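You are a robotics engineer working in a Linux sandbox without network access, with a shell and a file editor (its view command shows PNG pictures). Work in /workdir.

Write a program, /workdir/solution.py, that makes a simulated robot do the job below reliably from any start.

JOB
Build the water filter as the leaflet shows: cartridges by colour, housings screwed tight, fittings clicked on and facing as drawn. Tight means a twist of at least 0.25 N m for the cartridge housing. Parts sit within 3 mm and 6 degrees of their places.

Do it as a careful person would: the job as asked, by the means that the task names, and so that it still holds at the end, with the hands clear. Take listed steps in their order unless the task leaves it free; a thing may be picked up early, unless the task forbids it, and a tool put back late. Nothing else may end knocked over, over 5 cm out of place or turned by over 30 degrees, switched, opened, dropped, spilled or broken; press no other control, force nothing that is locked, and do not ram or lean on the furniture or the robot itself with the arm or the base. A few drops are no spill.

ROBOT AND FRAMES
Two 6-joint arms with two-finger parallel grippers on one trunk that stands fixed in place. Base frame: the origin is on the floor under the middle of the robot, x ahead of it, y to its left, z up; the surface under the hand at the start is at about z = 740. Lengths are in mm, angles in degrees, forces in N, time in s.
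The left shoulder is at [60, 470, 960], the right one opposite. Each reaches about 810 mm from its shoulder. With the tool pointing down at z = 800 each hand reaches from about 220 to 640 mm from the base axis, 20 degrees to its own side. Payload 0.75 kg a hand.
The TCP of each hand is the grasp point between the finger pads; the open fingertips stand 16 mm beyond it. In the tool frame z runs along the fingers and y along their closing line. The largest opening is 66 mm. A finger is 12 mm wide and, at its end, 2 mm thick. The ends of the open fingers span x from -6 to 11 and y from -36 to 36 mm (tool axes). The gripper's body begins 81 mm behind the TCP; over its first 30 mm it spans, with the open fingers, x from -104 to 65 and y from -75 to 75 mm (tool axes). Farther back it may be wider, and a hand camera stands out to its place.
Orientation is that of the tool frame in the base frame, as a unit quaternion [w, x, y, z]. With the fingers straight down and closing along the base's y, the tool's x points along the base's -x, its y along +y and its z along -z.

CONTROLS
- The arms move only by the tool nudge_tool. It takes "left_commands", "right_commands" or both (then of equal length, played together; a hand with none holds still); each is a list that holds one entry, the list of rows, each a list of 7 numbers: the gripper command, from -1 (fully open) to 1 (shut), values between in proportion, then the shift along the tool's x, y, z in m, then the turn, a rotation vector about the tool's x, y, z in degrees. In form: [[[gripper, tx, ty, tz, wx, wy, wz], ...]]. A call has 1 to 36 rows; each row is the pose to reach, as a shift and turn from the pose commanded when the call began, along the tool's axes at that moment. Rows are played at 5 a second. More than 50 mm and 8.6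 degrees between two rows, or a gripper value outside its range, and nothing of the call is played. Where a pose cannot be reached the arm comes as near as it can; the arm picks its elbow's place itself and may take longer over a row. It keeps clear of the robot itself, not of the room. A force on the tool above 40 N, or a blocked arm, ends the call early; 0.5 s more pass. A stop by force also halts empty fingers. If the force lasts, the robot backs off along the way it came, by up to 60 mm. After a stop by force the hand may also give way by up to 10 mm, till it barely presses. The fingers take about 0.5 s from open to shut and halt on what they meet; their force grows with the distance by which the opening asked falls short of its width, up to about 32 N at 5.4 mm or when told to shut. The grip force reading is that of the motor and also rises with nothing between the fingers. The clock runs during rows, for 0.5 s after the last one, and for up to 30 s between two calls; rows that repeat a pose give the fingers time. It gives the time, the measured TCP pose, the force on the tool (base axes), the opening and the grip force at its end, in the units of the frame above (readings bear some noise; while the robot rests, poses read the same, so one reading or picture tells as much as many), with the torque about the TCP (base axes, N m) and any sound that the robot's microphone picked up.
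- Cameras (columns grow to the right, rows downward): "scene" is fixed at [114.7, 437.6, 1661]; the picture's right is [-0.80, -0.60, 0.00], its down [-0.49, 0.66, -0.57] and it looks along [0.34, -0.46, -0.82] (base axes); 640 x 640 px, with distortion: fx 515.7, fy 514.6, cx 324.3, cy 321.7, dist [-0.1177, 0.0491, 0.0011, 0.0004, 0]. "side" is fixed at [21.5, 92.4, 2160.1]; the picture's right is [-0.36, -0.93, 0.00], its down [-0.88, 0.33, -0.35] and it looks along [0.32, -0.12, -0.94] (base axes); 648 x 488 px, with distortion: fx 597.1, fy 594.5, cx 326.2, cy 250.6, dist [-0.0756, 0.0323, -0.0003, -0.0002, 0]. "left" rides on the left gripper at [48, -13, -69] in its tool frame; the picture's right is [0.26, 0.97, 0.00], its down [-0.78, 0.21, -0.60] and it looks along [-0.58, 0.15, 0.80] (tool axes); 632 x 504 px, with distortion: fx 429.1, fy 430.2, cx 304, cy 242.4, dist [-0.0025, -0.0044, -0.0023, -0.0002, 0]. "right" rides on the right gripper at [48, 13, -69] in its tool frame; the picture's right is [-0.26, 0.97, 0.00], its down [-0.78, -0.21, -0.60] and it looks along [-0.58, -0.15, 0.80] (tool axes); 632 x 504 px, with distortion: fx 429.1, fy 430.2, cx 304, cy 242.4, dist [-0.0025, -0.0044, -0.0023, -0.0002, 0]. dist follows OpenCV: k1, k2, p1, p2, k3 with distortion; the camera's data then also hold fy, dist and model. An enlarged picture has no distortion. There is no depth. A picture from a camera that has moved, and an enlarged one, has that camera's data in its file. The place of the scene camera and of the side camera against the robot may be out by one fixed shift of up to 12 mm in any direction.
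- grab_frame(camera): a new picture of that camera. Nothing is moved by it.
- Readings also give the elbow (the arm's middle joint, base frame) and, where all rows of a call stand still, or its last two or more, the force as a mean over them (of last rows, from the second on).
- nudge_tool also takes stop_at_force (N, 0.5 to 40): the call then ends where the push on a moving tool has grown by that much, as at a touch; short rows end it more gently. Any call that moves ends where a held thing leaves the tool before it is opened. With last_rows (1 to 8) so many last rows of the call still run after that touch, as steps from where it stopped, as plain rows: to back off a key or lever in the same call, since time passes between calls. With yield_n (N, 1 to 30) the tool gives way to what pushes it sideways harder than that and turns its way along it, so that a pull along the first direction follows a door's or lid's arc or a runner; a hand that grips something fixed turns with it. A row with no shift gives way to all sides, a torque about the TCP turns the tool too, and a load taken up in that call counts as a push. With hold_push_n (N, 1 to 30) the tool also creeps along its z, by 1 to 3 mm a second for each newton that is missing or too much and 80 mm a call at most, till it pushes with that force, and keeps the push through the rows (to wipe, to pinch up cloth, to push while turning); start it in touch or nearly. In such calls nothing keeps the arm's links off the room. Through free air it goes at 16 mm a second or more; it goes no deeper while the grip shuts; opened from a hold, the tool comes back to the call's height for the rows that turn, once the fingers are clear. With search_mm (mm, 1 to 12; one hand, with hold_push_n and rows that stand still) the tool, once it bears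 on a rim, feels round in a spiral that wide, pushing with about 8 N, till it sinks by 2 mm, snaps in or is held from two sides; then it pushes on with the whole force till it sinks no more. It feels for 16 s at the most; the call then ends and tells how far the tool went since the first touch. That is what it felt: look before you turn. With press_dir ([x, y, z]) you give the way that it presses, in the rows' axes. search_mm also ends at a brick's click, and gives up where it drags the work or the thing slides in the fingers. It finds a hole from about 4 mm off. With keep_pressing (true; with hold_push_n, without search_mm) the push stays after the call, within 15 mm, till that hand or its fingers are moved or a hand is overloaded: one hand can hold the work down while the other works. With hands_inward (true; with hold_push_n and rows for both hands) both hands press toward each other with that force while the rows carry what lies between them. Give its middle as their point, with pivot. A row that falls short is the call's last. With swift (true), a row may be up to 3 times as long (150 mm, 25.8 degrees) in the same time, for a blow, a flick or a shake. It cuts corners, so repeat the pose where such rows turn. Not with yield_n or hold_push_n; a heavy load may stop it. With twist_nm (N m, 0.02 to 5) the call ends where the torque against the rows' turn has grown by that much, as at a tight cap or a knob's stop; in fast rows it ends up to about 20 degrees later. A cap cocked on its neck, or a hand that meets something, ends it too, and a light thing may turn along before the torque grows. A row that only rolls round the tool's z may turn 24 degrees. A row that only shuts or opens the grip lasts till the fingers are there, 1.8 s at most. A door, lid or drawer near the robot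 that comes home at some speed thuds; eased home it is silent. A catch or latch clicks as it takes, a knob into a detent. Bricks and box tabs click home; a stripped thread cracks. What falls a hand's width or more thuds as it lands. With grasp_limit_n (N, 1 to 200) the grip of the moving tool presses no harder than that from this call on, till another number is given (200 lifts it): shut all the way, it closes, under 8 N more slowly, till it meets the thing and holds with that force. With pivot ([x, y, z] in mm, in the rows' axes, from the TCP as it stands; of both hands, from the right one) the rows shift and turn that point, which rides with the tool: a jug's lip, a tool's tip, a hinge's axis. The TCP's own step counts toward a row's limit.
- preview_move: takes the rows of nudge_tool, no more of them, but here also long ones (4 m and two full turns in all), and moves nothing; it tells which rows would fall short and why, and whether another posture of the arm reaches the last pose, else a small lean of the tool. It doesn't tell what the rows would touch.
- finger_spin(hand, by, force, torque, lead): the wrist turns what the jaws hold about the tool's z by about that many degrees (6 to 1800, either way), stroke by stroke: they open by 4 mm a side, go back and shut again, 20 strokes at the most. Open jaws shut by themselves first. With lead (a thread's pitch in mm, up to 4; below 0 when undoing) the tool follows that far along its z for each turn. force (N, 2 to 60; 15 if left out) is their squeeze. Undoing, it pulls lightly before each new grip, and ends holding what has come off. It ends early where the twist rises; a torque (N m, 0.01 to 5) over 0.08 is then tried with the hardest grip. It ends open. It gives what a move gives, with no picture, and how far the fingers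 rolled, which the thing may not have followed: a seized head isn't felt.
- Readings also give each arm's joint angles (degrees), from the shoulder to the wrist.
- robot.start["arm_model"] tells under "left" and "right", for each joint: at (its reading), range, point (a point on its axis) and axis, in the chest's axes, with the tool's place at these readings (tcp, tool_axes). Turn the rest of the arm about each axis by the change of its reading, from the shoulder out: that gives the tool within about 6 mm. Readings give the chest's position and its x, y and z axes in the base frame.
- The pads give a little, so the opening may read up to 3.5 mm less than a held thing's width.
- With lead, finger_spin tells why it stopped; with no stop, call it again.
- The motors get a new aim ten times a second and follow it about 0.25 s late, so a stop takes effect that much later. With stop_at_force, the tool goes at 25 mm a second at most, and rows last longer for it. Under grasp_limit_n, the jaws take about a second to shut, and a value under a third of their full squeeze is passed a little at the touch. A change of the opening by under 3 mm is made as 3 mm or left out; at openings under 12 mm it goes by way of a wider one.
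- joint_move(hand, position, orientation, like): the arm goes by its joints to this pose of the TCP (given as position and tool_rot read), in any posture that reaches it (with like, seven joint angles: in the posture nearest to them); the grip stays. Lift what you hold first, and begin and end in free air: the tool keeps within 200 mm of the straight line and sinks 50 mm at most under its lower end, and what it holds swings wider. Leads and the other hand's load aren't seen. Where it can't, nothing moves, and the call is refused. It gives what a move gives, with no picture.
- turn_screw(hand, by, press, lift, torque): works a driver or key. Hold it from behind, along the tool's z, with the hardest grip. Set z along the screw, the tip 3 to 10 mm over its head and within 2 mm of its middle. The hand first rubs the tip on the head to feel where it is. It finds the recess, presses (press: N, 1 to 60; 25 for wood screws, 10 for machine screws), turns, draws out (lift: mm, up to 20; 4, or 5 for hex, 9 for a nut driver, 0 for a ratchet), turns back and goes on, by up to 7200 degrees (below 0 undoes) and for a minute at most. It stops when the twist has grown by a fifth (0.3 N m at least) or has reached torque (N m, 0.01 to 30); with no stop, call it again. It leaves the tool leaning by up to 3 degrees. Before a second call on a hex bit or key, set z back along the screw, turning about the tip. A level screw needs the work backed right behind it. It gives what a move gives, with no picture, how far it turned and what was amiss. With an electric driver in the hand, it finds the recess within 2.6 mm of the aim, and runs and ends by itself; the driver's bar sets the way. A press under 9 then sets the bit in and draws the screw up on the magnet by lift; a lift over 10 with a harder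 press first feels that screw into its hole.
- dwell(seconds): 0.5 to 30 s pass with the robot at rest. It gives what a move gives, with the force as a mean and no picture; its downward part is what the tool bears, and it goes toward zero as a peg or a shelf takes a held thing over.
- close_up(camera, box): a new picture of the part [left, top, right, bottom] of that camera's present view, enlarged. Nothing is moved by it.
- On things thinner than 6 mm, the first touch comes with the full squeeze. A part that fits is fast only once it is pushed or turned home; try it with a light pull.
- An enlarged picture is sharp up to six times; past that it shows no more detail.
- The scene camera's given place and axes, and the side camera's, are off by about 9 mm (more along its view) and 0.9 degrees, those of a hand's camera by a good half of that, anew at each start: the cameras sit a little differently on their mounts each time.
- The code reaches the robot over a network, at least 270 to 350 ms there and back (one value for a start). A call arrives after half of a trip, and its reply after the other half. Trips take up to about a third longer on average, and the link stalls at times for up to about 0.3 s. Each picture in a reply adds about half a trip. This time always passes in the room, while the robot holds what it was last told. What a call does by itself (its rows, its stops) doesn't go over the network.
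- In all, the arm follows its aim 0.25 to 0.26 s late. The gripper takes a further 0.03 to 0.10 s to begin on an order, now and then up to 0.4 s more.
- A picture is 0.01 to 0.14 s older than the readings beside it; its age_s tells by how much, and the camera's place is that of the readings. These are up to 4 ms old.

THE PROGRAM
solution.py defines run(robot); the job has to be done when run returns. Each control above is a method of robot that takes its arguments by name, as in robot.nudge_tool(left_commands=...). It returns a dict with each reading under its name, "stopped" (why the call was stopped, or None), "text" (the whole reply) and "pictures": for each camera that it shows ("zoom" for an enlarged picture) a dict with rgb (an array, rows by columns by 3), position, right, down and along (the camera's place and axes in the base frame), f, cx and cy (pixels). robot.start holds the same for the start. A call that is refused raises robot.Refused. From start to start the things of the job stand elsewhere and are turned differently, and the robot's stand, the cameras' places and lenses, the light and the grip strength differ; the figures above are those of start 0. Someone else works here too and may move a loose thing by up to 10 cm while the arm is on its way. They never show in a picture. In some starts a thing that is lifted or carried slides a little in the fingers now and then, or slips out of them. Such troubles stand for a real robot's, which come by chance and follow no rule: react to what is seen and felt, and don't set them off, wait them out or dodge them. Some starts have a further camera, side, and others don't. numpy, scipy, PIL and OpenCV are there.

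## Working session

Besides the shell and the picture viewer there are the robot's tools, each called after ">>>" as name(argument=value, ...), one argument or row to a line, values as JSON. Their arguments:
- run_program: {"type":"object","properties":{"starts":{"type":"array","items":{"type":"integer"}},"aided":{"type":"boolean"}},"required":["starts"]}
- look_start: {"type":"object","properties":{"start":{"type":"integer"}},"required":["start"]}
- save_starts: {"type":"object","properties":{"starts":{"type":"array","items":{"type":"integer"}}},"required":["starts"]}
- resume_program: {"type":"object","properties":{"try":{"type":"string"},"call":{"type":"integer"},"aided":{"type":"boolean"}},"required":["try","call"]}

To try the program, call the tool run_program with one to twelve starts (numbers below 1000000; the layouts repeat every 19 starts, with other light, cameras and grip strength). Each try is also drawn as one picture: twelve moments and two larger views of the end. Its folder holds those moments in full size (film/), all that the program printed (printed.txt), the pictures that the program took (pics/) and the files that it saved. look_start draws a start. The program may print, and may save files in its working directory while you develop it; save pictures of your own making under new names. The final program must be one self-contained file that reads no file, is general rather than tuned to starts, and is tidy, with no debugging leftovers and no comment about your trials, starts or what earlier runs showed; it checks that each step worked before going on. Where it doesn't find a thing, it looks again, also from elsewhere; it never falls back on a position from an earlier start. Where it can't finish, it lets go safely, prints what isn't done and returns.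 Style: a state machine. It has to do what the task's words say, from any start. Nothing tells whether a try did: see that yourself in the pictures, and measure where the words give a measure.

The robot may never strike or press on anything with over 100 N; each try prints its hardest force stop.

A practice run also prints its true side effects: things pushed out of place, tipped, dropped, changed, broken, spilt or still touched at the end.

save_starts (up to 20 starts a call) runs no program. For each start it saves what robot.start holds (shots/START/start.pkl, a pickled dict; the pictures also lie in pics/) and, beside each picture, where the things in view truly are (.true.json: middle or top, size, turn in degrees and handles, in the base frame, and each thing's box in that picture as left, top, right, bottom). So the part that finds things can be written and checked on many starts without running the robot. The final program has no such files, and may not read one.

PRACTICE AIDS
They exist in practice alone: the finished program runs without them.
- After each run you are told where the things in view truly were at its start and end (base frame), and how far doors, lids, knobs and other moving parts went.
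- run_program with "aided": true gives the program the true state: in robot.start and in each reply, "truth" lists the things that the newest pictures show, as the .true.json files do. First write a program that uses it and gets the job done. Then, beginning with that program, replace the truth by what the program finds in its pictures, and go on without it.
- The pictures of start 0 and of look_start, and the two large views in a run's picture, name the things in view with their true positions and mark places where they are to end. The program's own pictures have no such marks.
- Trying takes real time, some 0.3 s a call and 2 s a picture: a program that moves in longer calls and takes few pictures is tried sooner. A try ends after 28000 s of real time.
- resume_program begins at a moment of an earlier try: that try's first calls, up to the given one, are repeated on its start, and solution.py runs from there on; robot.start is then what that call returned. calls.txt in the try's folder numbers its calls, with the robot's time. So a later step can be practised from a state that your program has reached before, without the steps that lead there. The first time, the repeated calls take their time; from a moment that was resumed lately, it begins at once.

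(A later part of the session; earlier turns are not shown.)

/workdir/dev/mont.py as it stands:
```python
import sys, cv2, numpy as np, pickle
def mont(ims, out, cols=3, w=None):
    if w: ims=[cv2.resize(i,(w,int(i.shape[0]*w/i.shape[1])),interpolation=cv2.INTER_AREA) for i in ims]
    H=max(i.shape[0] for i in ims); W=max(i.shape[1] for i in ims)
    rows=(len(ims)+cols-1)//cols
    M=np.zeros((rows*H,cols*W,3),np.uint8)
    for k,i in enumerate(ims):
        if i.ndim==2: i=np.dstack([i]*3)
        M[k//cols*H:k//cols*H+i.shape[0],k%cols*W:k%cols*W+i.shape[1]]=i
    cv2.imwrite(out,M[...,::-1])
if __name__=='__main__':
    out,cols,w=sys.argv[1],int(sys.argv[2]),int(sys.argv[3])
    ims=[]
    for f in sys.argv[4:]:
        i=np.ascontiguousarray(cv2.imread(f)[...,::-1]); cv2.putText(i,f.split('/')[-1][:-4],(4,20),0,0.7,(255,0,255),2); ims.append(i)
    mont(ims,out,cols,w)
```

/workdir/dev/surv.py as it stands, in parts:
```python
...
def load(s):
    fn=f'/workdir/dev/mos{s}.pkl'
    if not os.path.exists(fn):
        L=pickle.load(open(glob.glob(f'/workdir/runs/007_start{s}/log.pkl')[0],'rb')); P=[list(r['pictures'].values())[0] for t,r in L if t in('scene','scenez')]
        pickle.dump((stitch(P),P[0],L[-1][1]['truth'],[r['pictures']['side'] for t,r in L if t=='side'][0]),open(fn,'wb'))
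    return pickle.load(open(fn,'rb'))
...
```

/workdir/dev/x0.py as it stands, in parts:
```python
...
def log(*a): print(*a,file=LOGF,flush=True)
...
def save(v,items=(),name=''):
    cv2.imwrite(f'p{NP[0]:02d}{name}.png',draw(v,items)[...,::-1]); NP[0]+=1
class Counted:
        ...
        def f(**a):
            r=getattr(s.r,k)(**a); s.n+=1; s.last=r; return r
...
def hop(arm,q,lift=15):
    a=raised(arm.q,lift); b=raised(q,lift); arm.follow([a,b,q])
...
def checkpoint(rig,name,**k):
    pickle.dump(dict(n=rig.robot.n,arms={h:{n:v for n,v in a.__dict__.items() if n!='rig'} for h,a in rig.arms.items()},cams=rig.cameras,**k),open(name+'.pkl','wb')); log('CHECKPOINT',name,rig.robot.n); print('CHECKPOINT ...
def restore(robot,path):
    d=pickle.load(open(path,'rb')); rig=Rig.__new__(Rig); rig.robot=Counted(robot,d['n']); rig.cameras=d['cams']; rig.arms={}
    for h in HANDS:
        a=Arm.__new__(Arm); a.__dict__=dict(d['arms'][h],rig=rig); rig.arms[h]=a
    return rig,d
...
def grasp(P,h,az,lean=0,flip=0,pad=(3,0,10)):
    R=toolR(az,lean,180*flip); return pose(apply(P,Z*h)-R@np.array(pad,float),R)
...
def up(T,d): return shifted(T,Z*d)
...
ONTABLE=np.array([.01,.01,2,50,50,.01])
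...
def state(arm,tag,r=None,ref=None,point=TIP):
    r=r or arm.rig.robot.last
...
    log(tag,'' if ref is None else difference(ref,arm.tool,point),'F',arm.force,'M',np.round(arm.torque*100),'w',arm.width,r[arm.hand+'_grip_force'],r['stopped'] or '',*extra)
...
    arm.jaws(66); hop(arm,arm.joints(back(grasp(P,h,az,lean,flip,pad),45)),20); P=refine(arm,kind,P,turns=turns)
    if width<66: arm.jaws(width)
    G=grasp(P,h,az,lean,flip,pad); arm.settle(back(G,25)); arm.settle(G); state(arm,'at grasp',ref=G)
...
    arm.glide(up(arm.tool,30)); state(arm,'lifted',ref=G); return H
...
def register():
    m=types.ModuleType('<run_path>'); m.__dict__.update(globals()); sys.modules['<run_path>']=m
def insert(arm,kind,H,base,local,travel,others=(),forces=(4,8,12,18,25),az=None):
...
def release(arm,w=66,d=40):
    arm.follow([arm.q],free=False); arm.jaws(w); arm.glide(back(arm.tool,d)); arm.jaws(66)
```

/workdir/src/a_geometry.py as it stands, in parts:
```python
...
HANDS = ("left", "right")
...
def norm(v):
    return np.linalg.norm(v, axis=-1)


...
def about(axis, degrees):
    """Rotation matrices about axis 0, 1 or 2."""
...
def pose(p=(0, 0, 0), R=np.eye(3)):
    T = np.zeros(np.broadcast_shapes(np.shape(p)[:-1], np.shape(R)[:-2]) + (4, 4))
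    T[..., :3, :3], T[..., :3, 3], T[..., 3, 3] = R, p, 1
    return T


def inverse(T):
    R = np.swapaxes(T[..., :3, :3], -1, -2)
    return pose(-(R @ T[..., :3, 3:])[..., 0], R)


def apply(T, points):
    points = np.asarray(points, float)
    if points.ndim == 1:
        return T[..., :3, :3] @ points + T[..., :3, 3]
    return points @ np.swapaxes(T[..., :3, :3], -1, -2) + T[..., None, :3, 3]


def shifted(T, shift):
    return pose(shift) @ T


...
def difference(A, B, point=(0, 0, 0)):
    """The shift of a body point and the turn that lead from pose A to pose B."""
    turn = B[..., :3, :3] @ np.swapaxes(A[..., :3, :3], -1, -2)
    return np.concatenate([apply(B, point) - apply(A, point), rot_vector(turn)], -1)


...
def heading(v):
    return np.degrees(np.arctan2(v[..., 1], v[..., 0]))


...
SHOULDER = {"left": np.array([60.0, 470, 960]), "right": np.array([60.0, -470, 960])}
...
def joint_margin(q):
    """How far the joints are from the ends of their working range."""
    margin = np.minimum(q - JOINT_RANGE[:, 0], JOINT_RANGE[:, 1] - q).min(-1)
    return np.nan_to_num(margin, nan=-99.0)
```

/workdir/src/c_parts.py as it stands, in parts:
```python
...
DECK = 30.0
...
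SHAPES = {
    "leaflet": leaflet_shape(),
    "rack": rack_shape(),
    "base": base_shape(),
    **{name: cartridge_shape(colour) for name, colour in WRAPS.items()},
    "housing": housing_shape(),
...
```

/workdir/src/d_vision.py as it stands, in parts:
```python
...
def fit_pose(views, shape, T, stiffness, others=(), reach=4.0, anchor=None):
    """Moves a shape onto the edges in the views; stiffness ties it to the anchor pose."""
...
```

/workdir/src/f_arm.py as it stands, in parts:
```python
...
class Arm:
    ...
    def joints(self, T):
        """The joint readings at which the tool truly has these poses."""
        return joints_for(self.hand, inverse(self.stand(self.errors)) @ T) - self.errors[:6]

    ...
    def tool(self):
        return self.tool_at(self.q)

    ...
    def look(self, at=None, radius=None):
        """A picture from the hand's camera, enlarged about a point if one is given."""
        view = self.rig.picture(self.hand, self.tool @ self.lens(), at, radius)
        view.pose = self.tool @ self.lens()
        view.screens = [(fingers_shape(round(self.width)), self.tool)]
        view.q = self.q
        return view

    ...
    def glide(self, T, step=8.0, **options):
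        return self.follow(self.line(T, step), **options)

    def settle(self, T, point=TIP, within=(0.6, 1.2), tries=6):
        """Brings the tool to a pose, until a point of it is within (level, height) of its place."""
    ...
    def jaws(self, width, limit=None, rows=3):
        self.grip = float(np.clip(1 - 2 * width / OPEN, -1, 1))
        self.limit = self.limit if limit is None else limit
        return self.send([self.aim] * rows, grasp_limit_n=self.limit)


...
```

```bash
cd /workdir && cat src/e_search.py src/f_arm.py src/g_calibration.py
```

```text
class Evidence:
    """Maps of a view, about a pixel to the mm, of where it has edges of each direction."""

    def __init__(self, view, at):
        self.view = view
        self.zoom = min(1.0, 1.1 / view.scale(at))
        image = cv2.resize(view.image, None, fx=self.zoom, fy=self.zoom, interpolation=cv2.INTER_AREA)
        image = cv2.GaussianBlur(image, (0, 0), 0.6)
        self.height, self.width = image.shape[:2]
        gx, gy = (cv2.Sobel(image, cv2.CV_32F, *order) / 4 for order in ((1, 0), (0, 1)))
        xx, xy, yy = dot(gx, gx), dot(gx, gy), dot(gy, gy)
        strength = np.minimum(np.sqrt(xx + yy) * 160 / (image.mean(2) + 40) / 30, 1)
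        direction = np.arctan2(2 * xy, xx - yy)
        disc = cv2.getStructuringElement(cv2.MORPH_ELLIPSE, (5, 5))
        maps = [strength * np.maximum(np.cos(direction - k * np.pi / 6), 0) ** 3 for k in range(12)]
        self.edges = np.stack([cv2.dilate(m.astype(np.float32), disc) for m in maps])

    def scores(self, shape, T, shifts, others=()):
        """How well the shape fits at pose T after each of the level shifts."""
        outline = Outline(self.view, shape, T, others)
        if len(outline) < 12:
            return np.zeros(len(shifts))
        pick = np.unique(np.linspace(0, len(outline) - 1, 90).astype(int))
        pixels, normals = outline.pixels[pick], outline.normals[pick]
        rates = np.stack([self.view.pixels(outline.points[pick] + e) - pixels for e in (X, Y)])
        at = ((pixels + np.tensordot(shifts, rates, 1) + 0.5) * self.zoom).astype(int)
        column, row = np.clip(at[..., 0], 0, self.width - 1), np.clip(at[..., 1], 0, self.height - 1)
        direction = np.round(heading(normals) / 15).astype(int) % 12
        return self.edges[direction, row, column].mean(1)


def grid(reach, spacing):
    steps = np.arange(-round(reach / spacing), round(reach / spacing) + 1) * spacing
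    return np.stack(np.meshgrid(steps, steps), -1).reshape(-1, 2).astype(float)


def turned(T, degrees, point=(0, 0, 0)):
    """Pose T turned about the vertical through a point of its body."""
    return moved(T, np.r_[0, 0, 0, 0, 0, degrees], apply(T, point))


def search(view, shape, T, reach, turns=(0,), others=(), count=3):
    """The likeliest poses of a shape, shifted level and turned from T, best first."""
    evidence, shifts = Evidence(view, apply(T, shape.centre)), grid(reach, 2.5)
    poses = [turned(T, degrees, shape.centre) for degrees in turns]
    scores = np.array([evidence.scores(shape, P, shifts, others) for P in poses])
    found = []
    for _ in range(count):
        turn, shift = np.unravel_index(scores.argmax(), scores.shape)
        found.append((scores[turn, shift], shifted(poses[turn], np.r_[shifts[shift], 0])))
        scores[:, norm(shifts - shifts[shift]) < 8] = -1
    return found


# ---------------------------------------------------------------- the arms

ERROR_SPREAD = np.array([2.0] * 6 + [4.0] * 3 + [0.5] * 3 + [4.0] * 3 + [0.3] * 3)
JOINT_STIFFNESS = np.array([43, 265, 227, 78, 37, 10.4])


def slack(hand, q):
    """Middle and half width of the band in which each joint rests beside its aim."""
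    T, elbow, wrist, _ = chain(hand, q)
    out = unit((wrist - SHOULDER[hand])[:2])
    sag = (np.array([elbow, wrist, T[:3, 3]]) - SHOULDER[hand])[:, :2] @ out @ [1.1e-3, 1.55e-3, 1.0e-3]
    sag = max(sag, 0.4)
    return np.array([0, sag, 0.35, 0, 0.15, 0]), np.array([0.16, 0.8 * sag, 0.3, 0.1, 0.22, 0.08])


def stride(hand, a, b, pace):
    """How many rows a move of the joints takes, at so many mm to the row."""
    T = forward(hand, np.linspace(a, b, 9))
    steps = difference(T[:-1], T[1:]) * 8
    return max(norm(steps[:, :3]).max() / pace, norm(steps[:, 3:]).max() / 7.5, abs(b - a).max() / 9)


class Arm:
    """One arm: its readings, the errors of these readings, and moves that allow for its friction."""

    def __init__(self, rig, hand):
        self.rig, self.hand = rig, hand
        self.errors = np.zeros(18)
        self.grip, self.limit = -1.0, 200.0
        self.read(rig.robot.start)
        self.aim = self.q - slack(hand, self.q)[0]
        self.mount = inverse(forward(hand, self.q)) @ View(rig.robot.start["pictures"][hand]).given

    def read(self, reply):
        """Takes the joint angles, sharpened by the finer reading of the pose."""
        w, x, y, z = reply[self.hand + "_tool_rot"]
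        T = pose(reply[self.hand + "_position"], Rotation.from_quat([x, y, z, w]).as_matrix())
        q = np.delete(np.array(reply[self.hand + "_joint angles"], float), 2)
        weight = np.array([20, 20, 20, 12, 12, 12.0])
        J = jacobian(self.hand, q) * weight[:, None]
        miss = difference(forward(self.hand, q), T) * weight
        self.q = q + np.linalg.solve(J.T @ J + 900 * np.eye(6), J.T @ miss)
        self.width = reply[self.hand + "_grip_width"]
        self.force = np.array(reply[self.hand + "_contact_force"])
        self.torque = np.array(reply[self.hand + "_ft_torque"])

    def stand(self, errors):
        return moved(np.eye(4), errors[12:], SHOULDER[self.hand])

    def tool_at(self, q, errors=None):
        errors = self.errors if errors is None else errors
        return self.stand(errors) @ forward(self.hand, q + errors[:6])

    def lens(self, errors=None):
        """The pose of the hand's camera in the tool frame."""
        return moved(self.mount, (self.errors if errors is None else errors)[6:12], self.mount[:3, 3])

    def joints(self, T):
        """The joint readings at which the tool truly has these poses."""
        return joints_for(self.hand, inverse(self.stand(self.errors)) @ T) - self.errors[:6]

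    @property
    def tool(self):
        return self.tool_at(self.q)

    @property
    def shape(self):
        return hand_shape(self.hand, round(self.width))

    def look(self, at=None, radius=None):
        """A picture from the hand's camera, enlarged about a point if one is given."""
        view = self.rig.picture(self.hand, self.tool @ self.lens(), at, radius)
        view.pose = self.tool @ self.lens()
        view.screens = [(fingers_shape(round(self.width)), self.tool)]
        view.q = self.q
        return view

    def send(self, aims, **options):
        """Plays joint aims as rows; returns the last reply."""
        for first in range(0, len(aims), 36):
            part = np.array(aims[first:first + 36])
            steps = inverse(forward(self.hand, self.aim)) @ forward(self.hand, part)
            rows = np.c_[np.full(len(part), self.grip), steps[:, :3, 3] / 1000, rot_vector(steps)]
            reply = self.rig.call("nudge_tool", **{self.hand + "_commands": [rows.tolist()]}, **options)
            self.aim = part[-1]
            if reply["stopped"]:
                self.aim = self.q - slack(self.hand, self.q)[0]
                break
        return reply

    def follow(self, path, pace=35.0, push=None, rest=1, free=True, **options):
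        """Goes through joint readings, each aim set past the friction; push adds a wrench at the end."""
        middle, half = slack(self.hand, self.q)
        side = np.clip((self.aim + middle - self.q) / half, -1, 1)
        aims, last = [self.aim], self.q

        def head_for(q, extra=0.0):
            middle, half = slack(self.hand, q)
            aim = q - middle + half * side + extra
            count = max(stride(self.hand, aims[-1], aim, 42), stride(self.hand, last, q, pace))
            aims.extend(np.linspace(aims[-1], aim, int(count) + 2)[1:])

        for index, q in enumerate(path):
            side = np.where(abs(q - last) > 0.05, np.sign(q - last), side)
            moving = abs(q - last) > 0.05
            if index == 0:
                head_for(last)
            head_for(q)
            last = q
        if push is not None:
            J = jacobian(self.hand, last) * np.r_[[0.18 / np.pi] * 3, 1, 1, 1][:, None]
            for share in (0.33, 0.66, 1):
                head_for(last, share * np.degrees(J.T @ push / JOINT_STIFFNESS))
        reply = self.send(aims[1:] + aims[-1:] * rest, **options)
        if free and push is None and not reply["stopped"]:
            middle, half = slack(self.hand, self.q)
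            found = (self.aim + middle - self.q) / half
            self.aim = self.aim + 0.6 * half * (np.where(moving, side, np.clip(found, -1, 1)) - found)
        return reply

    def line(self, T, step=8.0):
        """Joint readings along the straight way to a tool pose."""
        start = self.tool
        way = difference(start, T)
        count = int(max(norm(way[:3]) / step, norm(way[3:]) / 5)) + 1
        return self.joints(np.array([moved(start, way * k / count, start[:3, 3]) for k in range(1, count + 1)]))

    def glide(self, T, step=8.0, **options):
        return self.follow(self.line(T, step), **options)

    def settle(self, T, point=TIP, within=(0.6, 1.2), tries=6):
        """Brings the tool to a pose, until a point of it is within (level, height) of its place."""
        for _ in range(tries):
            miss = difference(self.tool, T, point)
            if norm(miss[:2]) < within[0] and abs(miss[2]) < within[1] and norm(miss[3:]) < 0.8:
                return True
            self.glide(T)
        return False

    def jaws(self, width, limit=None, rows=3):
        self.grip = float(np.clip(1 - 2 * width / OPEN, -1, 1))
        self.limit = self.limit if limit is None else limit
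        return self.send([self.aim] * rows, grasp_limit_n=self.limit)


class Rig:
    """The robot, with both arms kept up to date by every reply."""

    def __init__(self, robot):
        self.robot = robot
        self.arms = {hand: Arm(self, hand) for hand in HANDS}
        self.cameras = {name: View(picture) for name, picture in robot.start["pictures"].items()}

    def call(self, control, **arguments):
        reply = getattr(self.robot, control)(**arguments)
        for arm in self.arms.values():
            if arm.hand + "_position" in reply:
                arm.read(reply)
        return reply

    def picture(self, camera, T, at=None, radius=None):
        """A new picture of a camera that has pose T: whole, or the part round a point."""
        whole = self.cameras[camera]
        whole.pose = T
        if at is not None:
            half = whole.size / whole.size.min() * max(radius * whole.scale(at), whole.size.min() / 12)
            if half[0] < 0.42 * whole.size[0]:
                middle = np.clip(whole.pixels(at), half, whole.size - half)
                box = np.r_[middle - half, middle + half].round().astype(int).tolist()
                return View(self.call("close_up", camera=camera, box=box)["pictures"]["zoom"])
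        return View(self.call("grab_frame", camera=camera)["pictures"][camera])


# ---------------------------------------------------------------- calibration

def viewpoints(arm, target, distances, tilts):
    """Joint readings at which the hand's camera sees a point just beyond the fingertips."""
    lens = arm.lens()
    sight = lens[:3, :3] @ unit([0, -0.25, 1])
    tilt, azimuth, roll, distance = (a.ravel() for a in np.meshgrid(
        tilts, np.arange(0, 360, 30), np.arange(0, 360, 30), distances))
    R = about(2, azimuth) @ about(1, 180 - tilt) @ about(2, roll) @ align(sight, Z)
    q = arm.joints(pose(target - R @ lens[:3, 3] - (R @ sight) * distance[:, None], R))
    return q[joint_margin(q) > 6]


def solve_errors(arms, sights, base):
    """Fits the errors of the arms and the base's place to sights (arm, joints, base as seen, weight)."""
    centre = SHAPES["base"].centre

    def placed(x):
        return moved(base, np.r_[x[-3:-1], 0, 0, 0, x[-1]], base[:3, 3])

    def residuals(x):
        errors = dict(zip(HANDS, x[:36].reshape(2, 18)))
        rows = [x[:36] / np.tile(ERROR_SPREAD, 2), x[36:] / 30]
        for arm, q, seen, weight in sights:
            camera = arm.tool_at(q, errors[arm.hand]) @ arm.lens(errors[arm.hand])
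            rows.append(weight @ difference(camera @ seen, placed(x), centre))
        return np.concatenate(rows)

    start = np.r_[arms["left"].errors, arms["right"].errors, 0, 0, 0]
    result = least_squares(residuals, start, loss="soft_l1", f_scale=2.5, max_nfev=12)
    for hand, errors in zip(HANDS, result.x[:36].reshape(2, 18)):
        arms[hand].errors = errors
    return placed(result.x), result.fun[39:].reshape(-1, 6)


def sight_weight(information):
    spread = np.linalg.inv(information + 1e-4 * np.eye(6)) + np.diag([0.25] * 3 + [0.08] * 3) ** 2
    return np.linalg.cholesky(np.linalg.inv(spread)).T
```

```bash
cd /workdir && cat dev/core.py dev/x0.py dev/x1.py dev/surv.py dev/build.sh
```

```text
import sys,glob,pickle,time,os
sys.path.insert(0,'/workdir/dev')
for _f in sorted(glob.glob('/workdir/src/*.py')): exec(compile(open(_f).read(),_f,'exec'))
from mont import mont
np.set_printoptions(precision=2,suppress=True,linewidth=200)
def draw(v,items,im=None,others=(),col=(255,0,255),r=1):
    im=v.rgb.copy() if im is None else im
    for sh,T in items:
        for u in Outline(v,sh,T,others).pixels: cv2.circle(im,(int(u[0]*16),int(u[1]*16)),int(16*r),col,-1,cv2.LINE_AA,4)
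    return im
def readpose(r,h):
    w,x,y,z=r[h+'_tool_rot']; return pose(r[h+'_position'],Rotation.from_quat([x,y,z,w]).as_matrix())
def readq(r,h):
    q=np.delete(np.array(r[h+'_joint angles'],float),2); W=np.array([20,20,20,12,12,12.])
    J=jacobian(h,q)*W[:,None]; e=difference(forward(h,q),readpose(r,h))*W
    return q+np.linalg.solve(J.T@J+np.eye(6)*30**2,J.T@e)

# ---- experiment helpers
import pickle, os, time
np.set_printoptions(precision=1,suppress=True,linewidth=200)
LOGF=open('log.txt','a')
def log(*a): print(*a,file=LOGF,flush=True)
def draw(v,items,im=None,others=(),col=(255,0,255),r=1):
    im=v.rgb.copy() if im is None else im
    for sh,T in items:
        for u in Outline(v,sh,T,others).pixels: cv2.circle(im,(int(u[0]*16),int(u[1]*16)),int(16*r),col,-1,cv2.LINE_AA,4)
    return im
NP=[0]
def save(v,items=(),name=''):
    cv2.imwrite(f'p{NP[0]:02d}{name}.png',draw(v,items)[...,::-1]); NP[0]+=1
class Counted:
    def __init__(s,robot,n=0): s.r=robot; s.n=n; s.start=robot.start; s.Refused=robot.Refused
    def __getattr__(s,k):
        def f(**a):
            r=getattr(s.r,k)(**a); s.n+=1; s.last=r; return r
        return f
def truth_pose(robot,name,k=0):
    t=[t for t in robot.start['truth'] if name in t['name']][k]; return t
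def raised(q,d): return q-np.array([0,d,0,0,0,0])
def hop(arm,q,lift=15):
    a=raised(arm.q,lift); b=raised(q,lift); arm.follow([a,b,q])
def calibrate(rig,base):
    sights=[]; S=SHAPES['base']; rng=np.random.default_rng(0)
    for h in HANDS:
        arm=rig.arms[h]; home=arm.q
        other=rig.arms['left' if h=='right' else 'right']; other.follow([np.array([20,-25,105,0,90,10.])])
        near=base[:3,3]+unit(SHOULDER[h]-base[:3,3])*[50,50,0]+Z*30
        Q=viewpoints(arm,near,[250,320],[10,25,40,52]); T=forward(h,Q)
        Q=Q[(T[:,2,3]>TABLE+165)&(T[:,0,3]<600)&(Q[:,4]>20)&(abs(Q[:,5])<130)&(abs(Q[:,3])<100)]
        W=np.array([2,2,1.5,1,1,.6]); ch=[Q[norm((Q-arm.q)*W).argmin()]]
        for i in range(7): ch.append(Q[np.min([norm((Q-c)*W) for c in ch],0).argmax()])
        todo=ch
        while todo:
            q=todo.pop(int(np.argmin([abs(c-arm.q).max() for c in todo]))); hop(arm,q,8); v=arm.look()
            n=sum(s[0] is arm for s in sights)
            fs=[fit_pose([v],S,T,np.ones(6)*.02,reach=8) for sc,T in search(v,S,base,50 if n<3 else 20,np.arange(-8,9,2),count=3 if n<3 else 1)]
            f=max(fs,key=lambda f:f.quality); f=fit_pose([v],S,f.pose,np.ones(6)*.001,reach=4)
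            log(h,q,'fit',[round(g.quality,2) for g in fs],round(f.quality,2),round(f.seen,2),difference(base,f.pose))
            if f.quality>.7:
                sights.append((arm,v.q,inverse(v.pose)@f.pose,sight_weight(f.information))); base,res=solve_errors(rig.arms,sights,base)
        log(res.round(1).std(0),arm.errors)
    return base,sights
def checkpoint(rig,name,**k):
    pickle.dump(dict(n=rig.robot.n,arms={h:{n:v for n,v in a.__dict__.items() if n!='rig'} for h,a in rig.arms.items()},cams=rig.cameras,**k),open(name+'.pkl','wb')); log('CHECKPOINT',name,rig.robot.n); print('CHECKPOINT',name,rig.robot.n)
def restore(robot,path):
    d=pickle.load(open(path,'rb')); rig=Rig.__new__(Rig); rig.robot=Counted(robot,d['n']); rig.cameras=d['cams']; rig.arms={}
    for h in HANDS:
        a=Arm.__new__(Arm); a.__dict__=dict(d['arms'][h],rig=rig); rig.arms[h]=a
    return rig,d
DOWN=np.diag([-1.,1,-1])
def toolR(az,lean,roll=0): return about(2,az)@about(1,-lean)@DOWN@about(2,roll)
def grasp(P,h,az,lean=0,flip=0,pad=(3,0,10)):
    R=toolR(az,lean,180*flip); return pose(apply(P,Z*h)-R@np.array(pad,float),R)
def back(T,d): return shifted(T,-T[:3,2]*d)
def up(T,d): return shifted(T,Z*d)
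def az_of(arm,p): return heading(p-SHOULDER[arm.hand])
ONTABLE=np.array([.01,.01,2,50,50,.01])
def refine(arm,kind,P,reach=15,turns=(0,),others=(),name=''):
    S=SHAPES[kind]; v=arm.look()
    f=max([fit_pose([v],S,T,ONTABLE,others) for sc,T in search(v,S,P,reach,turns,others)],key=lambda f:f.quality)
    log('refine',kind,round(f.quality,2),round(f.seen,2),difference(P,f.pose)); save(v,[(S,f.pose)],kind); assert f.quality>.5; return f.pose
def state(arm,tag,r=None,ref=None,point=TIP):
    r=r or arm.rig.robot.last
    extra=[l for l in r['text'].split('\n') if not l.startswith(('left','right','time','chest','stop'))]
    log(tag,'' if ref is None else difference(ref,arm.tool,point),'F',arm.force,'M',np.round(arm.torque*100),'w',arm.width,r[arm.hand+'_grip_force'],r['stopped'] or '',*extra)
def inhand(arm,kind,H,base,others=(),stiff=(.2,.2,.2,.1,.1,.1)):
    S=SHAPES[kind]; v=arm.look(); P=arm.tool@H
    f=fit_pose([v],S,P,np.array(stiff,float),reach=4); g=fit_pose([v],SHAPES['base'],base,np.array([.1,.1,.1,2,2,.5]),[(S,f.pose),*others],reach=4)
    log('inhand',kind,round(f.quality,2),round(f.seen,2),difference(P,f.pose),'base',round(g.quality,2),round(g.seen,2),difference(base,g.pose))
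    save(v,[(S,f.pose),(SHAPES['base'],g.pose)],kind); return inverse(arm.tool)@f.pose,g.pose
def upright(P): return pose(P[:3,3],align(P[:3,2],Z)@P[:3,:3])
def pick(arm,kind,P,h,az,lean=0,flip=0,width=66,limit=200,pad=(3,0,10),turns=(0,),shut=0):
    arm.jaws(66); hop(arm,arm.joints(back(grasp(P,h,az,lean,flip,pad),45)),20); P=refine(arm,kind,P,turns=turns)
    if width<66: arm.jaws(width)
    G=grasp(P,h,az,lean,flip,pad); arm.settle(back(G,25)); arm.settle(G); state(arm,'at grasp',ref=G)
    arm.jaws(shut,limit,6); state(arm,'closed',ref=G); H=inverse(arm.tool)@P
    arm.glide(up(arm.tool,30)); state(arm,'lifted',ref=G); return H
def over(arm,H,target,az):
    """tool pose that holds the part upright at target with given azimuth of the tool"""
    P=upright(arm.tool@H); T=P@inverse(H); x=T[:3,1]; d=az+90-heading(x)
    d=wrap(d) if abs(wrap(d))<=90 or True else d
    return pose(target,about(2,d)@P[:3,:3])@inverse(H)
import sys,types
np.set_printoptions(legacy='1.25')
def register():
    m=types.ModuleType('<run_path>'); m.__dict__.update(globals()); sys.modules['<run_path>']=m
def insert(arm,kind,H,base,local,travel,others=(),forces=(4,8,12,18,25),az=None):
    seat=apply(base,local); az=az_of(arm,seat) if az is None else az; p=H[:3,3]
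    hop(arm,arm.joints(over(arm,H,seat+Z*(travel+30),az)),12); H,b=inhand(arm,kind,H,base,others)
    T=over(arm,H,apply(b,local),az); arm.settle(up(T,travel+8),H[:3,3])
    H,b=inhand(arm,kind,H,b,others); p=H[:3,3]; T=over(arm,H,apply(b,local),az); arm.settle(up(T,travel+3),p,(.5,1)); state(arm,'hover',ref=T,point=p)
    for z in np.r_[np.arange(travel-2,0,-4),0]:
        arm.glide(up(T,z),free=False); state(arm,f'z{z:.0f}',ref=T,point=p)
    for F in forces:
        arm.follow([arm.joints(T)],push=np.array([0,0,-F,0,0,0.])); state(arm,f'push{F}',ref=T,point=p)
    H2,b=inhand(arm,kind,H,b,others); log('part in base',(inverse(b)@arm.tool@H2)[:3,3]-local)
    return T,H2,b
def pull(arm,T,H,forces=(4,8)):
    G=arm.tool
    for F in forces:
        arm.follow([arm.joints(G)],push=np.array([0,0,F,0,0,0.])); state(arm,f'pull{F}',ref=T,point=H[:3,3])
    arm.follow([arm.joints(G)],free=False)
def release(arm,w=66,d=40):
    arm.follow([arm.q],free=False); arm.jaws(w); arm.glide(back(arm.tool,d)); arm.jaws(66)
def run(robot):
    register(); rig,d=restore(robot,'/workdir/runs/012_start1/cal.pkl'); base=d['base']; arm=rig.arms['right']; PARK=np.array([20,-25,105,0,90,10.])
    P=pose([290,-268,TABLE]); H=pick(arm,'collar',P,3.5,az_of(arm,P[:3,3]),0,width=50,pad=(3,0,14.5))
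    T,H,base=insert(arm,'collar',H,base,np.array([*CAP_PIN,DECK]),23.8,forces=(4,10)); release(arm,50)
    P=pose([358,-187,TABLE]); H=pick(arm,'cap',P,12,az_of(arm,P[:3,3]),0,width=45)
    T,H,base=insert(arm,'cap',H,base,np.array([*CAP_PIN,DECK+9]),14.8,forces=(4,8,12,16,20,25,30)); pull(arm,T,H,(3,6))
    for a in (5,10,20,0): arm.glide(turned(T,a,H[:3,3]),free=False); state(arm,f'twist {a}',ref=T,point=H[:3,3])
    release(arm,45); checkpoint(rig,'cap',base=base)
    P=base@pose([0,0,DECK]); G=grasp(P,6,heading(base[:3,1]),0); G=G if joint_margin(arm.joints(G))>0 else grasp(P,6,heading(base[:3,1]),0,1)
    hop(arm,arm.joints(up(G,50)),10); arm.settle(G); arm.jaws(0,200,5); state(arm,'boss',ref=G); Hb=inverse(arm.tool)@base; G=arm.tool
    for z in (4,8,14): arm.glide(up(G,z)); state(arm,f'lift {z}',ref=G)
    save(arm.look(),[(SHAPES['base'],arm.tool@Hb)]); arm.glide(G,free=False); state(arm,'down',ref=G)
    for x in (10,30,60): arm.glide(shifted(G,[-x,0,0])); state(arm,f'drag {x}',ref=G)
    base=arm.tool@Hb; release(arm,66,80); v=arm.look(); f=fit_pose([v],SHAPES['base'],base,ONTABLE,reach=8); log(f.quality,difference(base,f.pose)); base=f.pose
    hop(arm,PARK,10); checkpoint(rig,'dragged',base=base); arm=rig.arms['left']
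    P=pose([562,333,764]); H=pick(arm,'seal',P,3,-13,12,width=63,pad=(3,0,14.5),shut=53); save(arm.look(),[(SHAPES['seal'],arm.tool@H)])
    checkpoint(rig,'seal',base=base,H=H)
    T,H,base=insert(arm,'seal',H,base,np.array([-84,0,DECK]),14.6,forces=()); release(arm,63); save(arm.look(),[(SHAPES['seal'],base@pose([-84,0,DECK]))])
    checkpoint(rig,'sealed',base=base)
from core import *
def stitch(pics,zoom=3.0):
    full=View(pics[0]); size=(full.size*zoom).astype(int); f=full.focal[0]*zoom; c=full.middle*zoom
    K=np.array([[full.focal[0],0,full.middle[0]],[0,full.focal[1],full.middle[1]],[0,0,1]]); K2=np.array([[f,0,c[0]],[0,f,c[1]],[0,0,1]])
    mx,my=cv2.initUndistortRectifyMap(K,full.lens,None,K2,tuple(size),cv2.CV_32FC1); ref=cv2.remap(full.rgb,mx,my,cv2.INTER_LINEAR); out=ref.copy()
    for p in pics[1:]:
        k=f/p['f']; A=np.array([[k,0,c[0]-k*p['cx']],[0,k,c[1]-k*p['cy']]])
        w=cv2.warpAffine(np.ascontiguousarray(p['rgb']),A,tuple(size),flags=cv2.INTER_LINEAR); m=cv2.erode((w.sum(2)>0).astype(np.uint8),np.ones((5,5)))>0
        ok=m&(w.max(2)<245)&(ref.min(2)>20); g=np.median(ref[ok][::7]/(w[ok][::7]+1e-3),0); out[m]=np.clip(w[m]*g,0,255)
    return {**pics[0],'rgb':out,'f':f,'fy':f,'cx':c[0],'cy':c[1],'dist':np.zeros(5)}
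def load(s):
    fn=f'/workdir/dev/mos{s}.pkl'
    if not os.path.exists(fn):
        L=pickle.load(open(glob.glob(f'/workdir/runs/007_start{s}/log.pkl')[0],'rb')); P=[list(r['pictures'].values())[0] for t,r in L if t in('scene','scenez')]
        pickle.dump((stitch(P),P[0],L[-1][1]['truth'],[r['pictures']['side'] for t,r in L if t=='side'][0]),open(fn,'wb'))
    return pickle.load(open(fn,'rb'))
ST=[19]+list(range(21,32))
def truebase(tr): t=tr[0]; return pose([*t['centre'][:2],TABLE],about(2,t['yaw']))
def corrected(p,tr):
    v=View(p); S=SHAPES['base']; B=truebase(tr)
    f=max([fit_pose([v],S,T,[.01,.01,.01,1,1,.05],reach=8) for sc,T in search(v,S,B,45,(-2,0,2))],key=lambda f:f.quality); f=fit_pose([v],S,f.pose,[.01,.01,.005,.3,.3,.05])
    seen=inverse(v.pose)@f.pose; W=sight_weight(f.information)
    r=least_squares(lambda x:np.r_[x/([6]*3+[.6]*3),W@difference(moved(v.given,x,v.eye)@seen,B,S.centre)],np.zeros(6))
    v.pose=moved(v.given,r.x,v.eye); return v,f.quality,r.x
def ortho(v,z=740,k=1,xs=(200,950),ys=(-800,700)):
    gy,gx=np.meshgrid(np.arange(ys[1],ys[0],-1/k),np.arange(xs[1],xs[0],-1/k))
    return np.ascontiguousarray(v.sample(v.pixels(np.stack([gx,gy,gx*0+z],-1).reshape(-1,3)).reshape(*gx.shape,2)).astype(np.uint8))
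#!/bin/bash
# build.sh            -> final solution.py ; build.sh FILE.. -> sources + dev files
cd /workdir; cat src/*.py "$@" > solution.py; python3 -m py_compile solution.py && wc -l solution.py
```

View /workdir/start0/pics/000_scene.png

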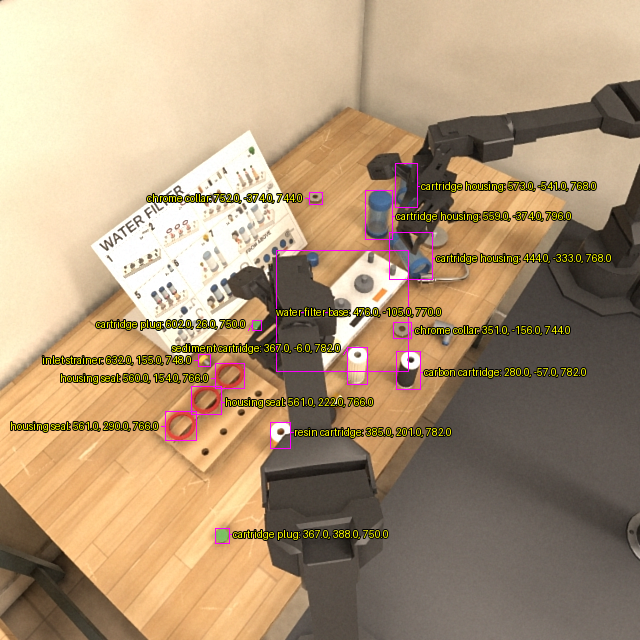

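```bash
cd /workdir && ls; ls v | head -100; ls runs; ls runs/015_start1; cat runs/015_start1/log.txt | tail -40
```

```text
__pycache__
dev
pics
runs
shots
solution.py
src
start0
v
a.png
b.png
side0.png
side12.png
side16.png
side4.png
side8.png
002_start1
003_start1
004_start1
005_start1
006_start1
007_start19
007_start21
007_start22
007_start23
007_start24
007_start25
007_start26
007_start27
007_start28
007_start29
007_start30
007_start31
008_start1
009_start1
010_start1
011_start1
012_start1
013_start1
014_start1
015_start1
calls.txt
film
film.png
log.txt
p00collar.png
p01collar.png
p02collar.png
p03collar.png
p04cap.png
pics
printed.txt
solution.py
refine collar 0.83 1.0 [ 0.8 -1.5 -0.6  0.   0.  -0. ]
at grasp [-0.5  0.1  0.3  0.   0.   0.2] F [0.  1.4 2.6] M [-12.  11.   6.] w 49.9 0.1 
closed [-1.5 -0.4 -0.7 -0.1  0.2  0.2] F [-1.5 -1.3  3. ] M [ 16. -13.  -3.] w 34.1 32.4 
lifted [-3.1 -2.7 27.2 -0.7  0.5  0. ] F [-0.9  0.3 -5.1] M [  9. -13.  -4.] w 34.1 31.8 
inhand collar 0.77 0.89 [-1.1  0.3 -0.4 -1.6  2.3  0. ] base 0.93 0.18 [-0.7 -0.6 -0.3 -0.   0.2 -0. ]
inhand collar 0.76 0.9 [-0.1  0.1 -0.  -0.2 -0.2  0. ] base 0.9 0.17 [-0.4 -0.   0.   0.1 -0.1  0.2]
hover [-1.3 -0.  25.7 -0.2  0.3 -0.4] F [-1.8 -1.8  1.2] M [  9. -14.  -1.] w 33.9 32.0 
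z22 [ 0.9  0.4 23.1  0.1 -0.1 -0.3] F [-0.3  0.   6.4] M [-15.  23.   1.] w 33.9 32.0 
z18 [ 1.4  0.5 22.3  0.2 -0.3  0.2] F [-3.5 -1.7 10.2] M [-14.  35.   0.] w 33.9 31.2 
z14 [ 0.8  0.3 14.4  0.2 -0.3  0.2] F [1.4 0.  2. ] M [-7. 17.  1.] w 33.9 32.0 
z10 [ 0.9  0.2 11.7  0.2 -0.3  0.3] F [1.  1.3 3.4] M [-8. 15.  2.] w 33.9 31.8 
z6 [ 0.7  0.6  7.   0.2 -0.3  0.3] F [-1.3 -0.8  3.9] M [-5. 17.  2.] w 33.9 31.3 
z2 [ 0.8  0.4  2.8  0.1 -0.2  0.3] F [-0.9 -0.3  3.5] M [-8. 16.  1.] w 33.9 31.6 
z0 [ 0.7  0.7  1.   0.2 -0.3  0.3] F [-0.7  1.6  2.3] M [-9. 15.  0.] w 33.9 32.1 
push4 [ 0.1 -0.  -0.2  0.2 -0.1  0.1] F [-1.3  0.3  4.9] M [  2. -19.   0.] w 33.9 31.8 
push10 [ 0.1 -0.  -0.4  0.1 -0.1  0.2] F [ 0.1  0.  11. ] M [  0. -19.   2.] w 33.9 32.0 
inhand collar 0.74 0.88 [ 0.  -0.3 -0.4  0.6  0.1  0. ] base 0.85 0.17 [-0.4  0.   0.7  0.1 -0.  -0.1]
part in base [ 0.4  0.9 -1.2]
refine cap 0.08 0.96 [-6.7 -9.5 -0.   0.  -0.   0. ]
```

```bash
cd /workdir && cat > dev/x1.py <<'EOF'
def run(robot):
    register(); rig,d=restore(robot,'/workdir/runs/012_start1/cal.pkl'); base=d['base']; arm=rig.arms['right']; PARK=np.array([20,-25,105,0,90,10.])
    P=base@pose([0,0,DECK]); G=grasp(P,6,heading(base[:3,1]),0); G=G if joint_margin(arm.joints(G))>0 else grasp(P,6,heading(base[:3,1]),0,1)
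    log(arm.joints(G))
    hop(arm,arm.joints(up(G,50)),10); arm.settle(G); arm.jaws(0,200,5); state(arm,'boss',ref=G); Hb=inverse(arm.tool)@base; G=arm.tool
    for z in (4,8,14): arm.glide(up(G,z)); state(arm,f'lift {z}',ref=G)
    v=arm.look(); f=fit_pose([v],SHAPES['base'],arm.tool@Hb,np.ones(6)*.01,reach=8); log('lifted',f.quality,difference(arm.tool@Hb,f.pose)); save(v,[(SHAPES['base'],f.pose)])
    arm.glide(G,free=False); state(arm,'down',ref=G)
    for x in (10,30,60,80): arm.glide(shifted(G,[x*.3,x,0])); state(arm,f'drag {x}',ref=G)
    base=arm.tool@Hb; release(arm,66,80); v=arm.look(); f=fit_pose([v],SHAPES['base'],base,ONTABLE,reach=8); log(f.quality,difference(base,f.pose)); base=f.pose
    hop(arm,PARK,10); checkpoint(rig,'dragged',base=base); arm=rig.arms['left']
    P=pose([562,333,764]); H=pick(arm,'seal',P,3,-13,12,width=63,pad=(3,0,14.5),shut=53); save(arm.look(),[(SHAPES['seal'],arm.tool@H)])
    checkpoint(rig,'seal',base=base,H=H)
    T,H,base=insert(arm,'seal',H,base,np.array([-84,0,DECK]),14.6,forces=()); release(arm,63); save(arm.look(),[(SHAPES['seal'],base@pose([-84,0,DECK]))])
    checkpoint(rig,'sealed',base=base)
EOF
dev/build.sh dev/x0.py dev/x1.py; python3 - <<'EOF'
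import json
d=json.load(open('/workdir/shots/1/pics/000_scene.true.json')) if __import__('os').path.exists('/workdir/shots/1/pics/000_scene.true.json') else None
import glob
print(glob.glob('/workdir/shots/1/pics/*'))
for t in (d if isinstance(d,list) else d.get('things',d)): print({k:t[k] for k in t if k in('name','centre','yaw','tilt')})
EOF
```

```text
1012 solution.py
['/workdir/shots/1/pics/000_scene.png', '/workdir/shots/1/pics/000_left.json', '/workdir/shots/1/pics/000_left.png', '/workdir/shots/1/pics/000_side.true.json', '/workdir/shots/1/pics/000_scene.json', '/workdir/shots/1/pics/000_scene.true.json', '/workdir/shots/1/pics/000_right.true.json', '/workdir/shots/1/pics/000_right.png', '/workdir/shots/1/pics/000_left.true.json', '/workdir/shots/1/pics/000_side.json', '/workdir/shots/1/pics/000_right.json', '/workdir/shots/1/pics/000_side.png']
{'name': 'water filter base', 'centre': [475.0, -112.0, 770.0], 'yaw': -86.0, 'tilt': 0}
{'name': 'housing seal', 'centre': [562.0, 333.0, 766.0], 'yaw': -103.0, 'tilt': 0}
{'name': 'sediment cartridge', 'centre': [334.0, 100.0, 782.0], 'yaw': 41.0, 'tilt': 0}
{'name': 'cartridge plug', 'centre': [616.0, 71.0, 750.0], 'yaw': 173.0, 'tilt': 0}
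{'name': 'housing seal', 'centre': [547.0, 267.0, 766.0], 'yaw': -103.0, 'tilt': 0}
{'name': 'carbon cartridge', 'centre': [278.0, 32.0, 782.0], 'yaw': -9.0, 'tilt': 0}
{'name': 'cartridge plug', 'centre': [395.0, 271.0, 750.0], 'yaw': 67.0, 'tilt': 0}
{'name': 'housing seal', 'centre': [531.0, 201.0, 766.0], 'yaw': -103.0, 'tilt': 0}
{'name': 'resin cartridge', 'centre': [367.0, 174.0, 782.0], 'yaw': -112.0, 'tilt': 0}
{'name': 'cartridge plug', 'centre': [351.0, -23.0, 750.0], 'yaw': -143.0, 'tilt': 0}
{'name': 'inlet strainer', 'centre': [307.0, 203.0, 751.0], 'yaw': -156.0, 'tilt': 0}
{'name': 'chrome collar', 'centre': [320.0, -436.0, 744.0], 'yaw': 66.0, 'tilt': 0}
{'name': 'chrome collar', 'centre': [290.0, -268.0, 744.0], 'yaw': -60.0, 'tilt': 0}
{'name': 'cartridge housing', 'centre': [603.0, -371.0, 768.0], 'yaw': -92.0, 'tilt': 90}
{'name': 'cartridge housing', 'centre': [655.0, -497.0, 768.0], 'yaw': -160.0, 'tilt': 90}
{'name': 'cartridge housing', 'centre': [502.0, -347.0, 796.0], 'yaw': -96.0, 'tilt': 0}
```

>>> resume_program(
  try="012_start1",
  call=35,
)

```text
start 1: the program crashed; ended at 134 s after 15 calls; force stops 0; side effects: wf base is still touched; picture: runs/016_start1/film.png
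truly, at the start (base frame, mm): water filter base middle [475.0, -112.0, 770.0], turned -86.0 degrees; housing seal middle [562.0, 333.0, 766.0], turned -103.0 degrees; sediment cartridge middle [334.0, 100.0, 782.0], turned 41.0 degrees; cartridge plug middle [616.0, 71.0, 750.0], turned 173.0 degrees; housing seal middle [547.0, 267.0, 766.0], turned -103.0 degrees; carbon cartridge middle [278.0, 32.0, 782.0], turned -9.0 degrees; cartridge plug middle [395.0, 271.0, 750.0], turned 67.0 degrees; housing seal middle [531.0, 201.0, 766.0], turned -103.0 degrees; resin cartridge middle [367.0, 174.0, 782.0], turned -112.0 degrees; cartridge plug middle [351.0, -23.0, 750.0], turned -143.0 degrees; inlet strainer middle [307.0, 203.0, 751.0], turned -156.0 degrees; chrome collar middle [320.0, -436.0, 744.0], turned 66.0 degrees; chrome collar middle [290.0, -268.0, 744.0], turned -60.0 degrees; cartridge housing middle [603.0, -371.0, 768.0], turned -92.0 degrees; cartridge housing middle [655.0, -497.0, 768.0], turned -160.0 degrees; cartridge housing middle [502.0, -347.0, 796.0], turned -96.0 degrees
truly, at the end (base frame, mm): water filter base middle [502.0, -62.0, 770.0], turned -85.0 degrees; housing seal middle [562.0, 333.0, 766.0], turned -103.0 degrees; sediment cartridge middle [334.0, 100.0, 782.0], turned 41.0 degrees; cartridge plug middle [616.0, 71.0, 750.0], turned 173.0 degrees; housing seal middle [547.0, 267.0, 766.0], turned -103.0 degrees; carbon cartridge middle [278.0, 32.0, 782.0], turned -9.0 degrees; cartridge plug middle [395.0, 271.0, 750.0], turned 67.0 degrees; housing seal middle [531.0, 201.0, 766.0], turned -103.0 degrees; resin cartridge middle [367.0, 174.0, 782.0], turned -112.0 degrees; cartridge plug middle [351.0, -23.0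, 750.0], turned -143.0 degrees; inlet strainer middle [307.0, 203.0, 751.0], turned -156.0 degrees; chrome collar middle [320.0, -436.0, 744.0], turned 66.0 degrees; chrome collar middle [290.0, -268.0, 744.0], turned -60.0 degrees; cartridge housing middle [603.0, -371.0, 768.0], turned -92.0 degrees; cartridge housing middle [655.0, -497.0, 768.0], turned -160.0 degrees; cartridge housing middle [502.0, -347.0, 796.0], turned -96.0 degrees
  r = _umath_linalg.det(a, signature=signature)
Traceback (most recent call last):
  File "solution.py", line 1006, in run
    for x in (10,30,60,80): arm.glide(shifted(G,[x*.3,x,0])); state(arm,f'drag {x}',ref=G)
                            ~~~~~~~~~^^^^^^^^^^^^^^^^^^^^^^^
  File "solution.py", line 807, in glide
    return self.follow(self.line(T, step), **options)
           ~~~~~~~~~~~^^^^^^^^^^^^^^^^^^^^^^^^^^^^^^^
  File "solution.py", line 786, in follow
    head_for(q)
    ~~~~~~~~^^^
  File "solution.py", line 778, in head_for
    count = max(stride(self.hand, aims[-1], aim, 42), stride(self.hand, last, q, pace))
                ~~~~~~^^^^^^^^^^^^^^^^^^^^^^^^^^^^^^
  File "solution.py", line 697, in stride
    steps = difference(T[:-1], T[1:]) * 8
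            ~~~~~~~~~~^^^^^^^^^^^^^^^
  File "solution.py", line 93, in difference
    return np.concatenate([apply(B, point) - apply(A, point), rot_vector(turn)], -1)
                                                              ~~~~~~~~~~^^^^^^
  File "solution.py", line 47, in rot_vector
    return np.degrees(Rotation.from_matrix(R[..., :3, :3]).as_rotvec())
                      ~~~~~~~~~~~~~~~~~~~~^^^^^^^^^^^^^^^^
  File "scipy/spatial/transform/_rotation.pyx", line 1159, in scipy.spatial.transform._rotation.Rotation.from_matrix
numpy.linalg.LinAlgError: SVD did not converge
```

```bash
cd /workdir && cat runs/016_start1/log.txt; cat runs/016_start1/calls.txt | tail -16 | cut -c1-150
```

```text
[39.6 50.7 62.   3.4 66.2 33.2]
boss [-0.9 -0.4  0.1 -0.1  0.2  0.3] F [-0.4 -0.9  6.3] M [ 33. -12.   6.] w 42.7 32.2 
lift 4 [-1.5 -0.4  0.5 -0.2  0.3 -0.4] F [ -0.1   0.  -13.8] M [ 57. -22. -13.] w 42.7 31.7 
lift 8 [-3.6 -2.2  0.6 -0.6  1.  -0.6] F [ -3.4  -1.8 -18.2] M [ 61. -30. -13.] w 42.9 31.6 
lift 14 [-4.2 -4.5  2.7 -1.3  1.3  0.1] F [ -1.3  -0.5 -19.8] M [  9.   5. -11.] w 42.9 32.2 
lifted 0.9195402298850575 [ 0.4  0.4 -1.2  1.  -1.4  0.4]
down [-3.  -4.3  0.6 -1.1  1.1  0.3] F [-19.2 -17.    8.9] M [-4.  6. -3.] w 42.9 32.7 
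drag 10 [ 2.9  1.8  0.9 -1.   0.6  0.2] F [-14.7 -18.4  -0.9] M [ 1. 27.  7.] w 42.9 32.1 
drag 30 [15.8 23.6  1.2 -0.5 -0.4 -0.3] F [-14.8 -19.9  -0.5] M [46. -4. 11.] w 42.9 31.6 
drag 60 [28.5 50.5  1.4 -0.2 -0.9 -1.1] F [ -6.9 -15.4  -6.6] M [-13.   8.  -7.] w 42.9 31.7 
35 106.9 s grab_frame
36 111.3 s nudge_tool
37 113.9 s nudge_tool
38 115.4 s nudge_tool
39 116.8 s nudge_tool
40 118.2 s nudge_tool
41 119.6 s nudge_tool
42 121.6 s nudge_tool
43 123.1 s nudge_tool
44 124.4 s nudge_tool
45 126.1 s nudge_tool
46 126.4 s grab_frame
47 128.0 s nudge_tool
48 129.6 s nudge_tool
49 131.6 s nudge_tool
50 133.8 s nudge_tool
```

```bash
cd /workdir && cat > dev/t.py <<'EOF'
from core import *
import json
def truth(s):
    out={}
    for c in ('scene','side','left','right'):
        f=f'/workdir/shots/{s}/pics/000_{c}.true.json'
        if os.path.exists(f):
            d=json.load(open(f))
            for t in (d if isinstance(d,list) else d['things']): out[(t['name'],tuple(t['centre']))]=t
    return list(out.values())
W,H=380,300
ims=[]
for s in range(19):
    tr=truth(s); b=[t for t in tr if 'base' in t['name']][0]; B=pose([*b['centre'][:2],740],about(2,b['yaw']))
    d=[min(norm((apply(B,[x,y,0])-SHOULDER[h])[:2]) for h in HANDS) for x,y in [(-152,30),(-152,-30),(-84,0),(0,0),(84,0),(152,30),(152,-30)]]
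    print(s,b['centre'][:2],b['yaw'],np.round(d),len(tr))
    im=np.full((250,500,3),255,np.uint8); px=lambda p:(int((700-p[1])/3),int((900-p[0])/3))
    for h in HANDS:
        for r in (560,700): cv2.circle(im,px(SHOULDER[h]),r//3,(200,200,200),1)
    cv2.polylines(im,[np.array([px(apply(B,[x,y,0])) for x,y in((180,58),(180,-58),(-180,-58),(-180,58))])],True,(0,0,0))
    for t in tr:
        n=t['name']; col,r={'housing seal':((255,0,0),28),'cartridge plug':((0,180,0),11),'inlet strainer':((200,200,0),10),'chrome collar':((120,120,120),18),'cartridge housing':((0,0,255),28)}.get(n,((255,128,0),18))
        if 'base' in n: continue
        cv2.circle(im,px(t['centre']),r//3,col,-1 if t['tilt']<10 else 1)
    cv2.putText(im,str(s),(5,20),0,.7,(0,0,0)); cv2.rectangle(im,(0,0),(499,249),(0,0,0)); ims.append(im)
ims.append(ims[0]*0)
cv2.imwrite('/workdir/v/a.png',np.vstack([np.hstack(ims[i:i+4]) for i in range(0,20,4)])[...,::-1])
EOF
cd dev && python3 t.py
```

```text
0 [476.0, -105.0] -91.0 [617. 574. 613. 553. 501. 492. 439.] 16
1 [475.0, -112.0] -86.0 [610. 572. 602. 548. 502. 501. 445.] 16
2 [540.0, 0.0] -90.0 [601. 551. 616. 672. 616. 601. 551.] 16
3 [540.0, 50.0] -90.0 [576. 524. 586. 638. 648. 629. 581.] 16
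4 [490.0, -200.0] -90.0 [624. 581. 557. 508. 469. 475. 417.] 16
5 [583.0, -161.0] 90.0 [517. 575. 569. 607. 654. 675. 720.] 16
6 [484.0, -99.0] -90.0 [616. 574. 622. 563. 512. 504. 451.] 16
7 [490.0, -200.0] -90.0 [624. 581. 557. 508. 469. 475. 417.] 16
8 [490.0, 0.0] -90.0 [559. 511. 578. 637. 578. 559. 511.] 16
9 [517.0, -49.0] -91.0 [612. 565. 632. 621. 567. 554. 503.] 16
10 [490.0, -100.0] -90.0 [622. 579. 625. 567. 516. 509. 456.] 16
11 [490.0, 0.0] -90.0 [559. 511. 578. 637. 578. 559. 511.] 16
12 [525.0, -140.0] -92.0 [679. 635. 625. 570. 523. 521. 466.] 16
13 [509.0, 66.0] -81.0 [519. 473. 541. 604. 647. 636. 585.] 16
14 [490.0, 50.0] -90.0 [532. 481. 546. 601. 612. 589. 544.] 16
15 [560.0, -156.0] -92.0 [709. 666. 641. 590. 548. 549. 493.] 16
16 [490.0, -100.0] -90.0 [622. 579. 625. 567. 516. 509. 456.] 16
17 [540.0, -50.0] -90.0 [629. 581. 648. 638. 586. 576. 524.] 16
18 [481.0, 4.0] -84.0 [535. 492. 562. 628. 581. 569. 518.] 16
```

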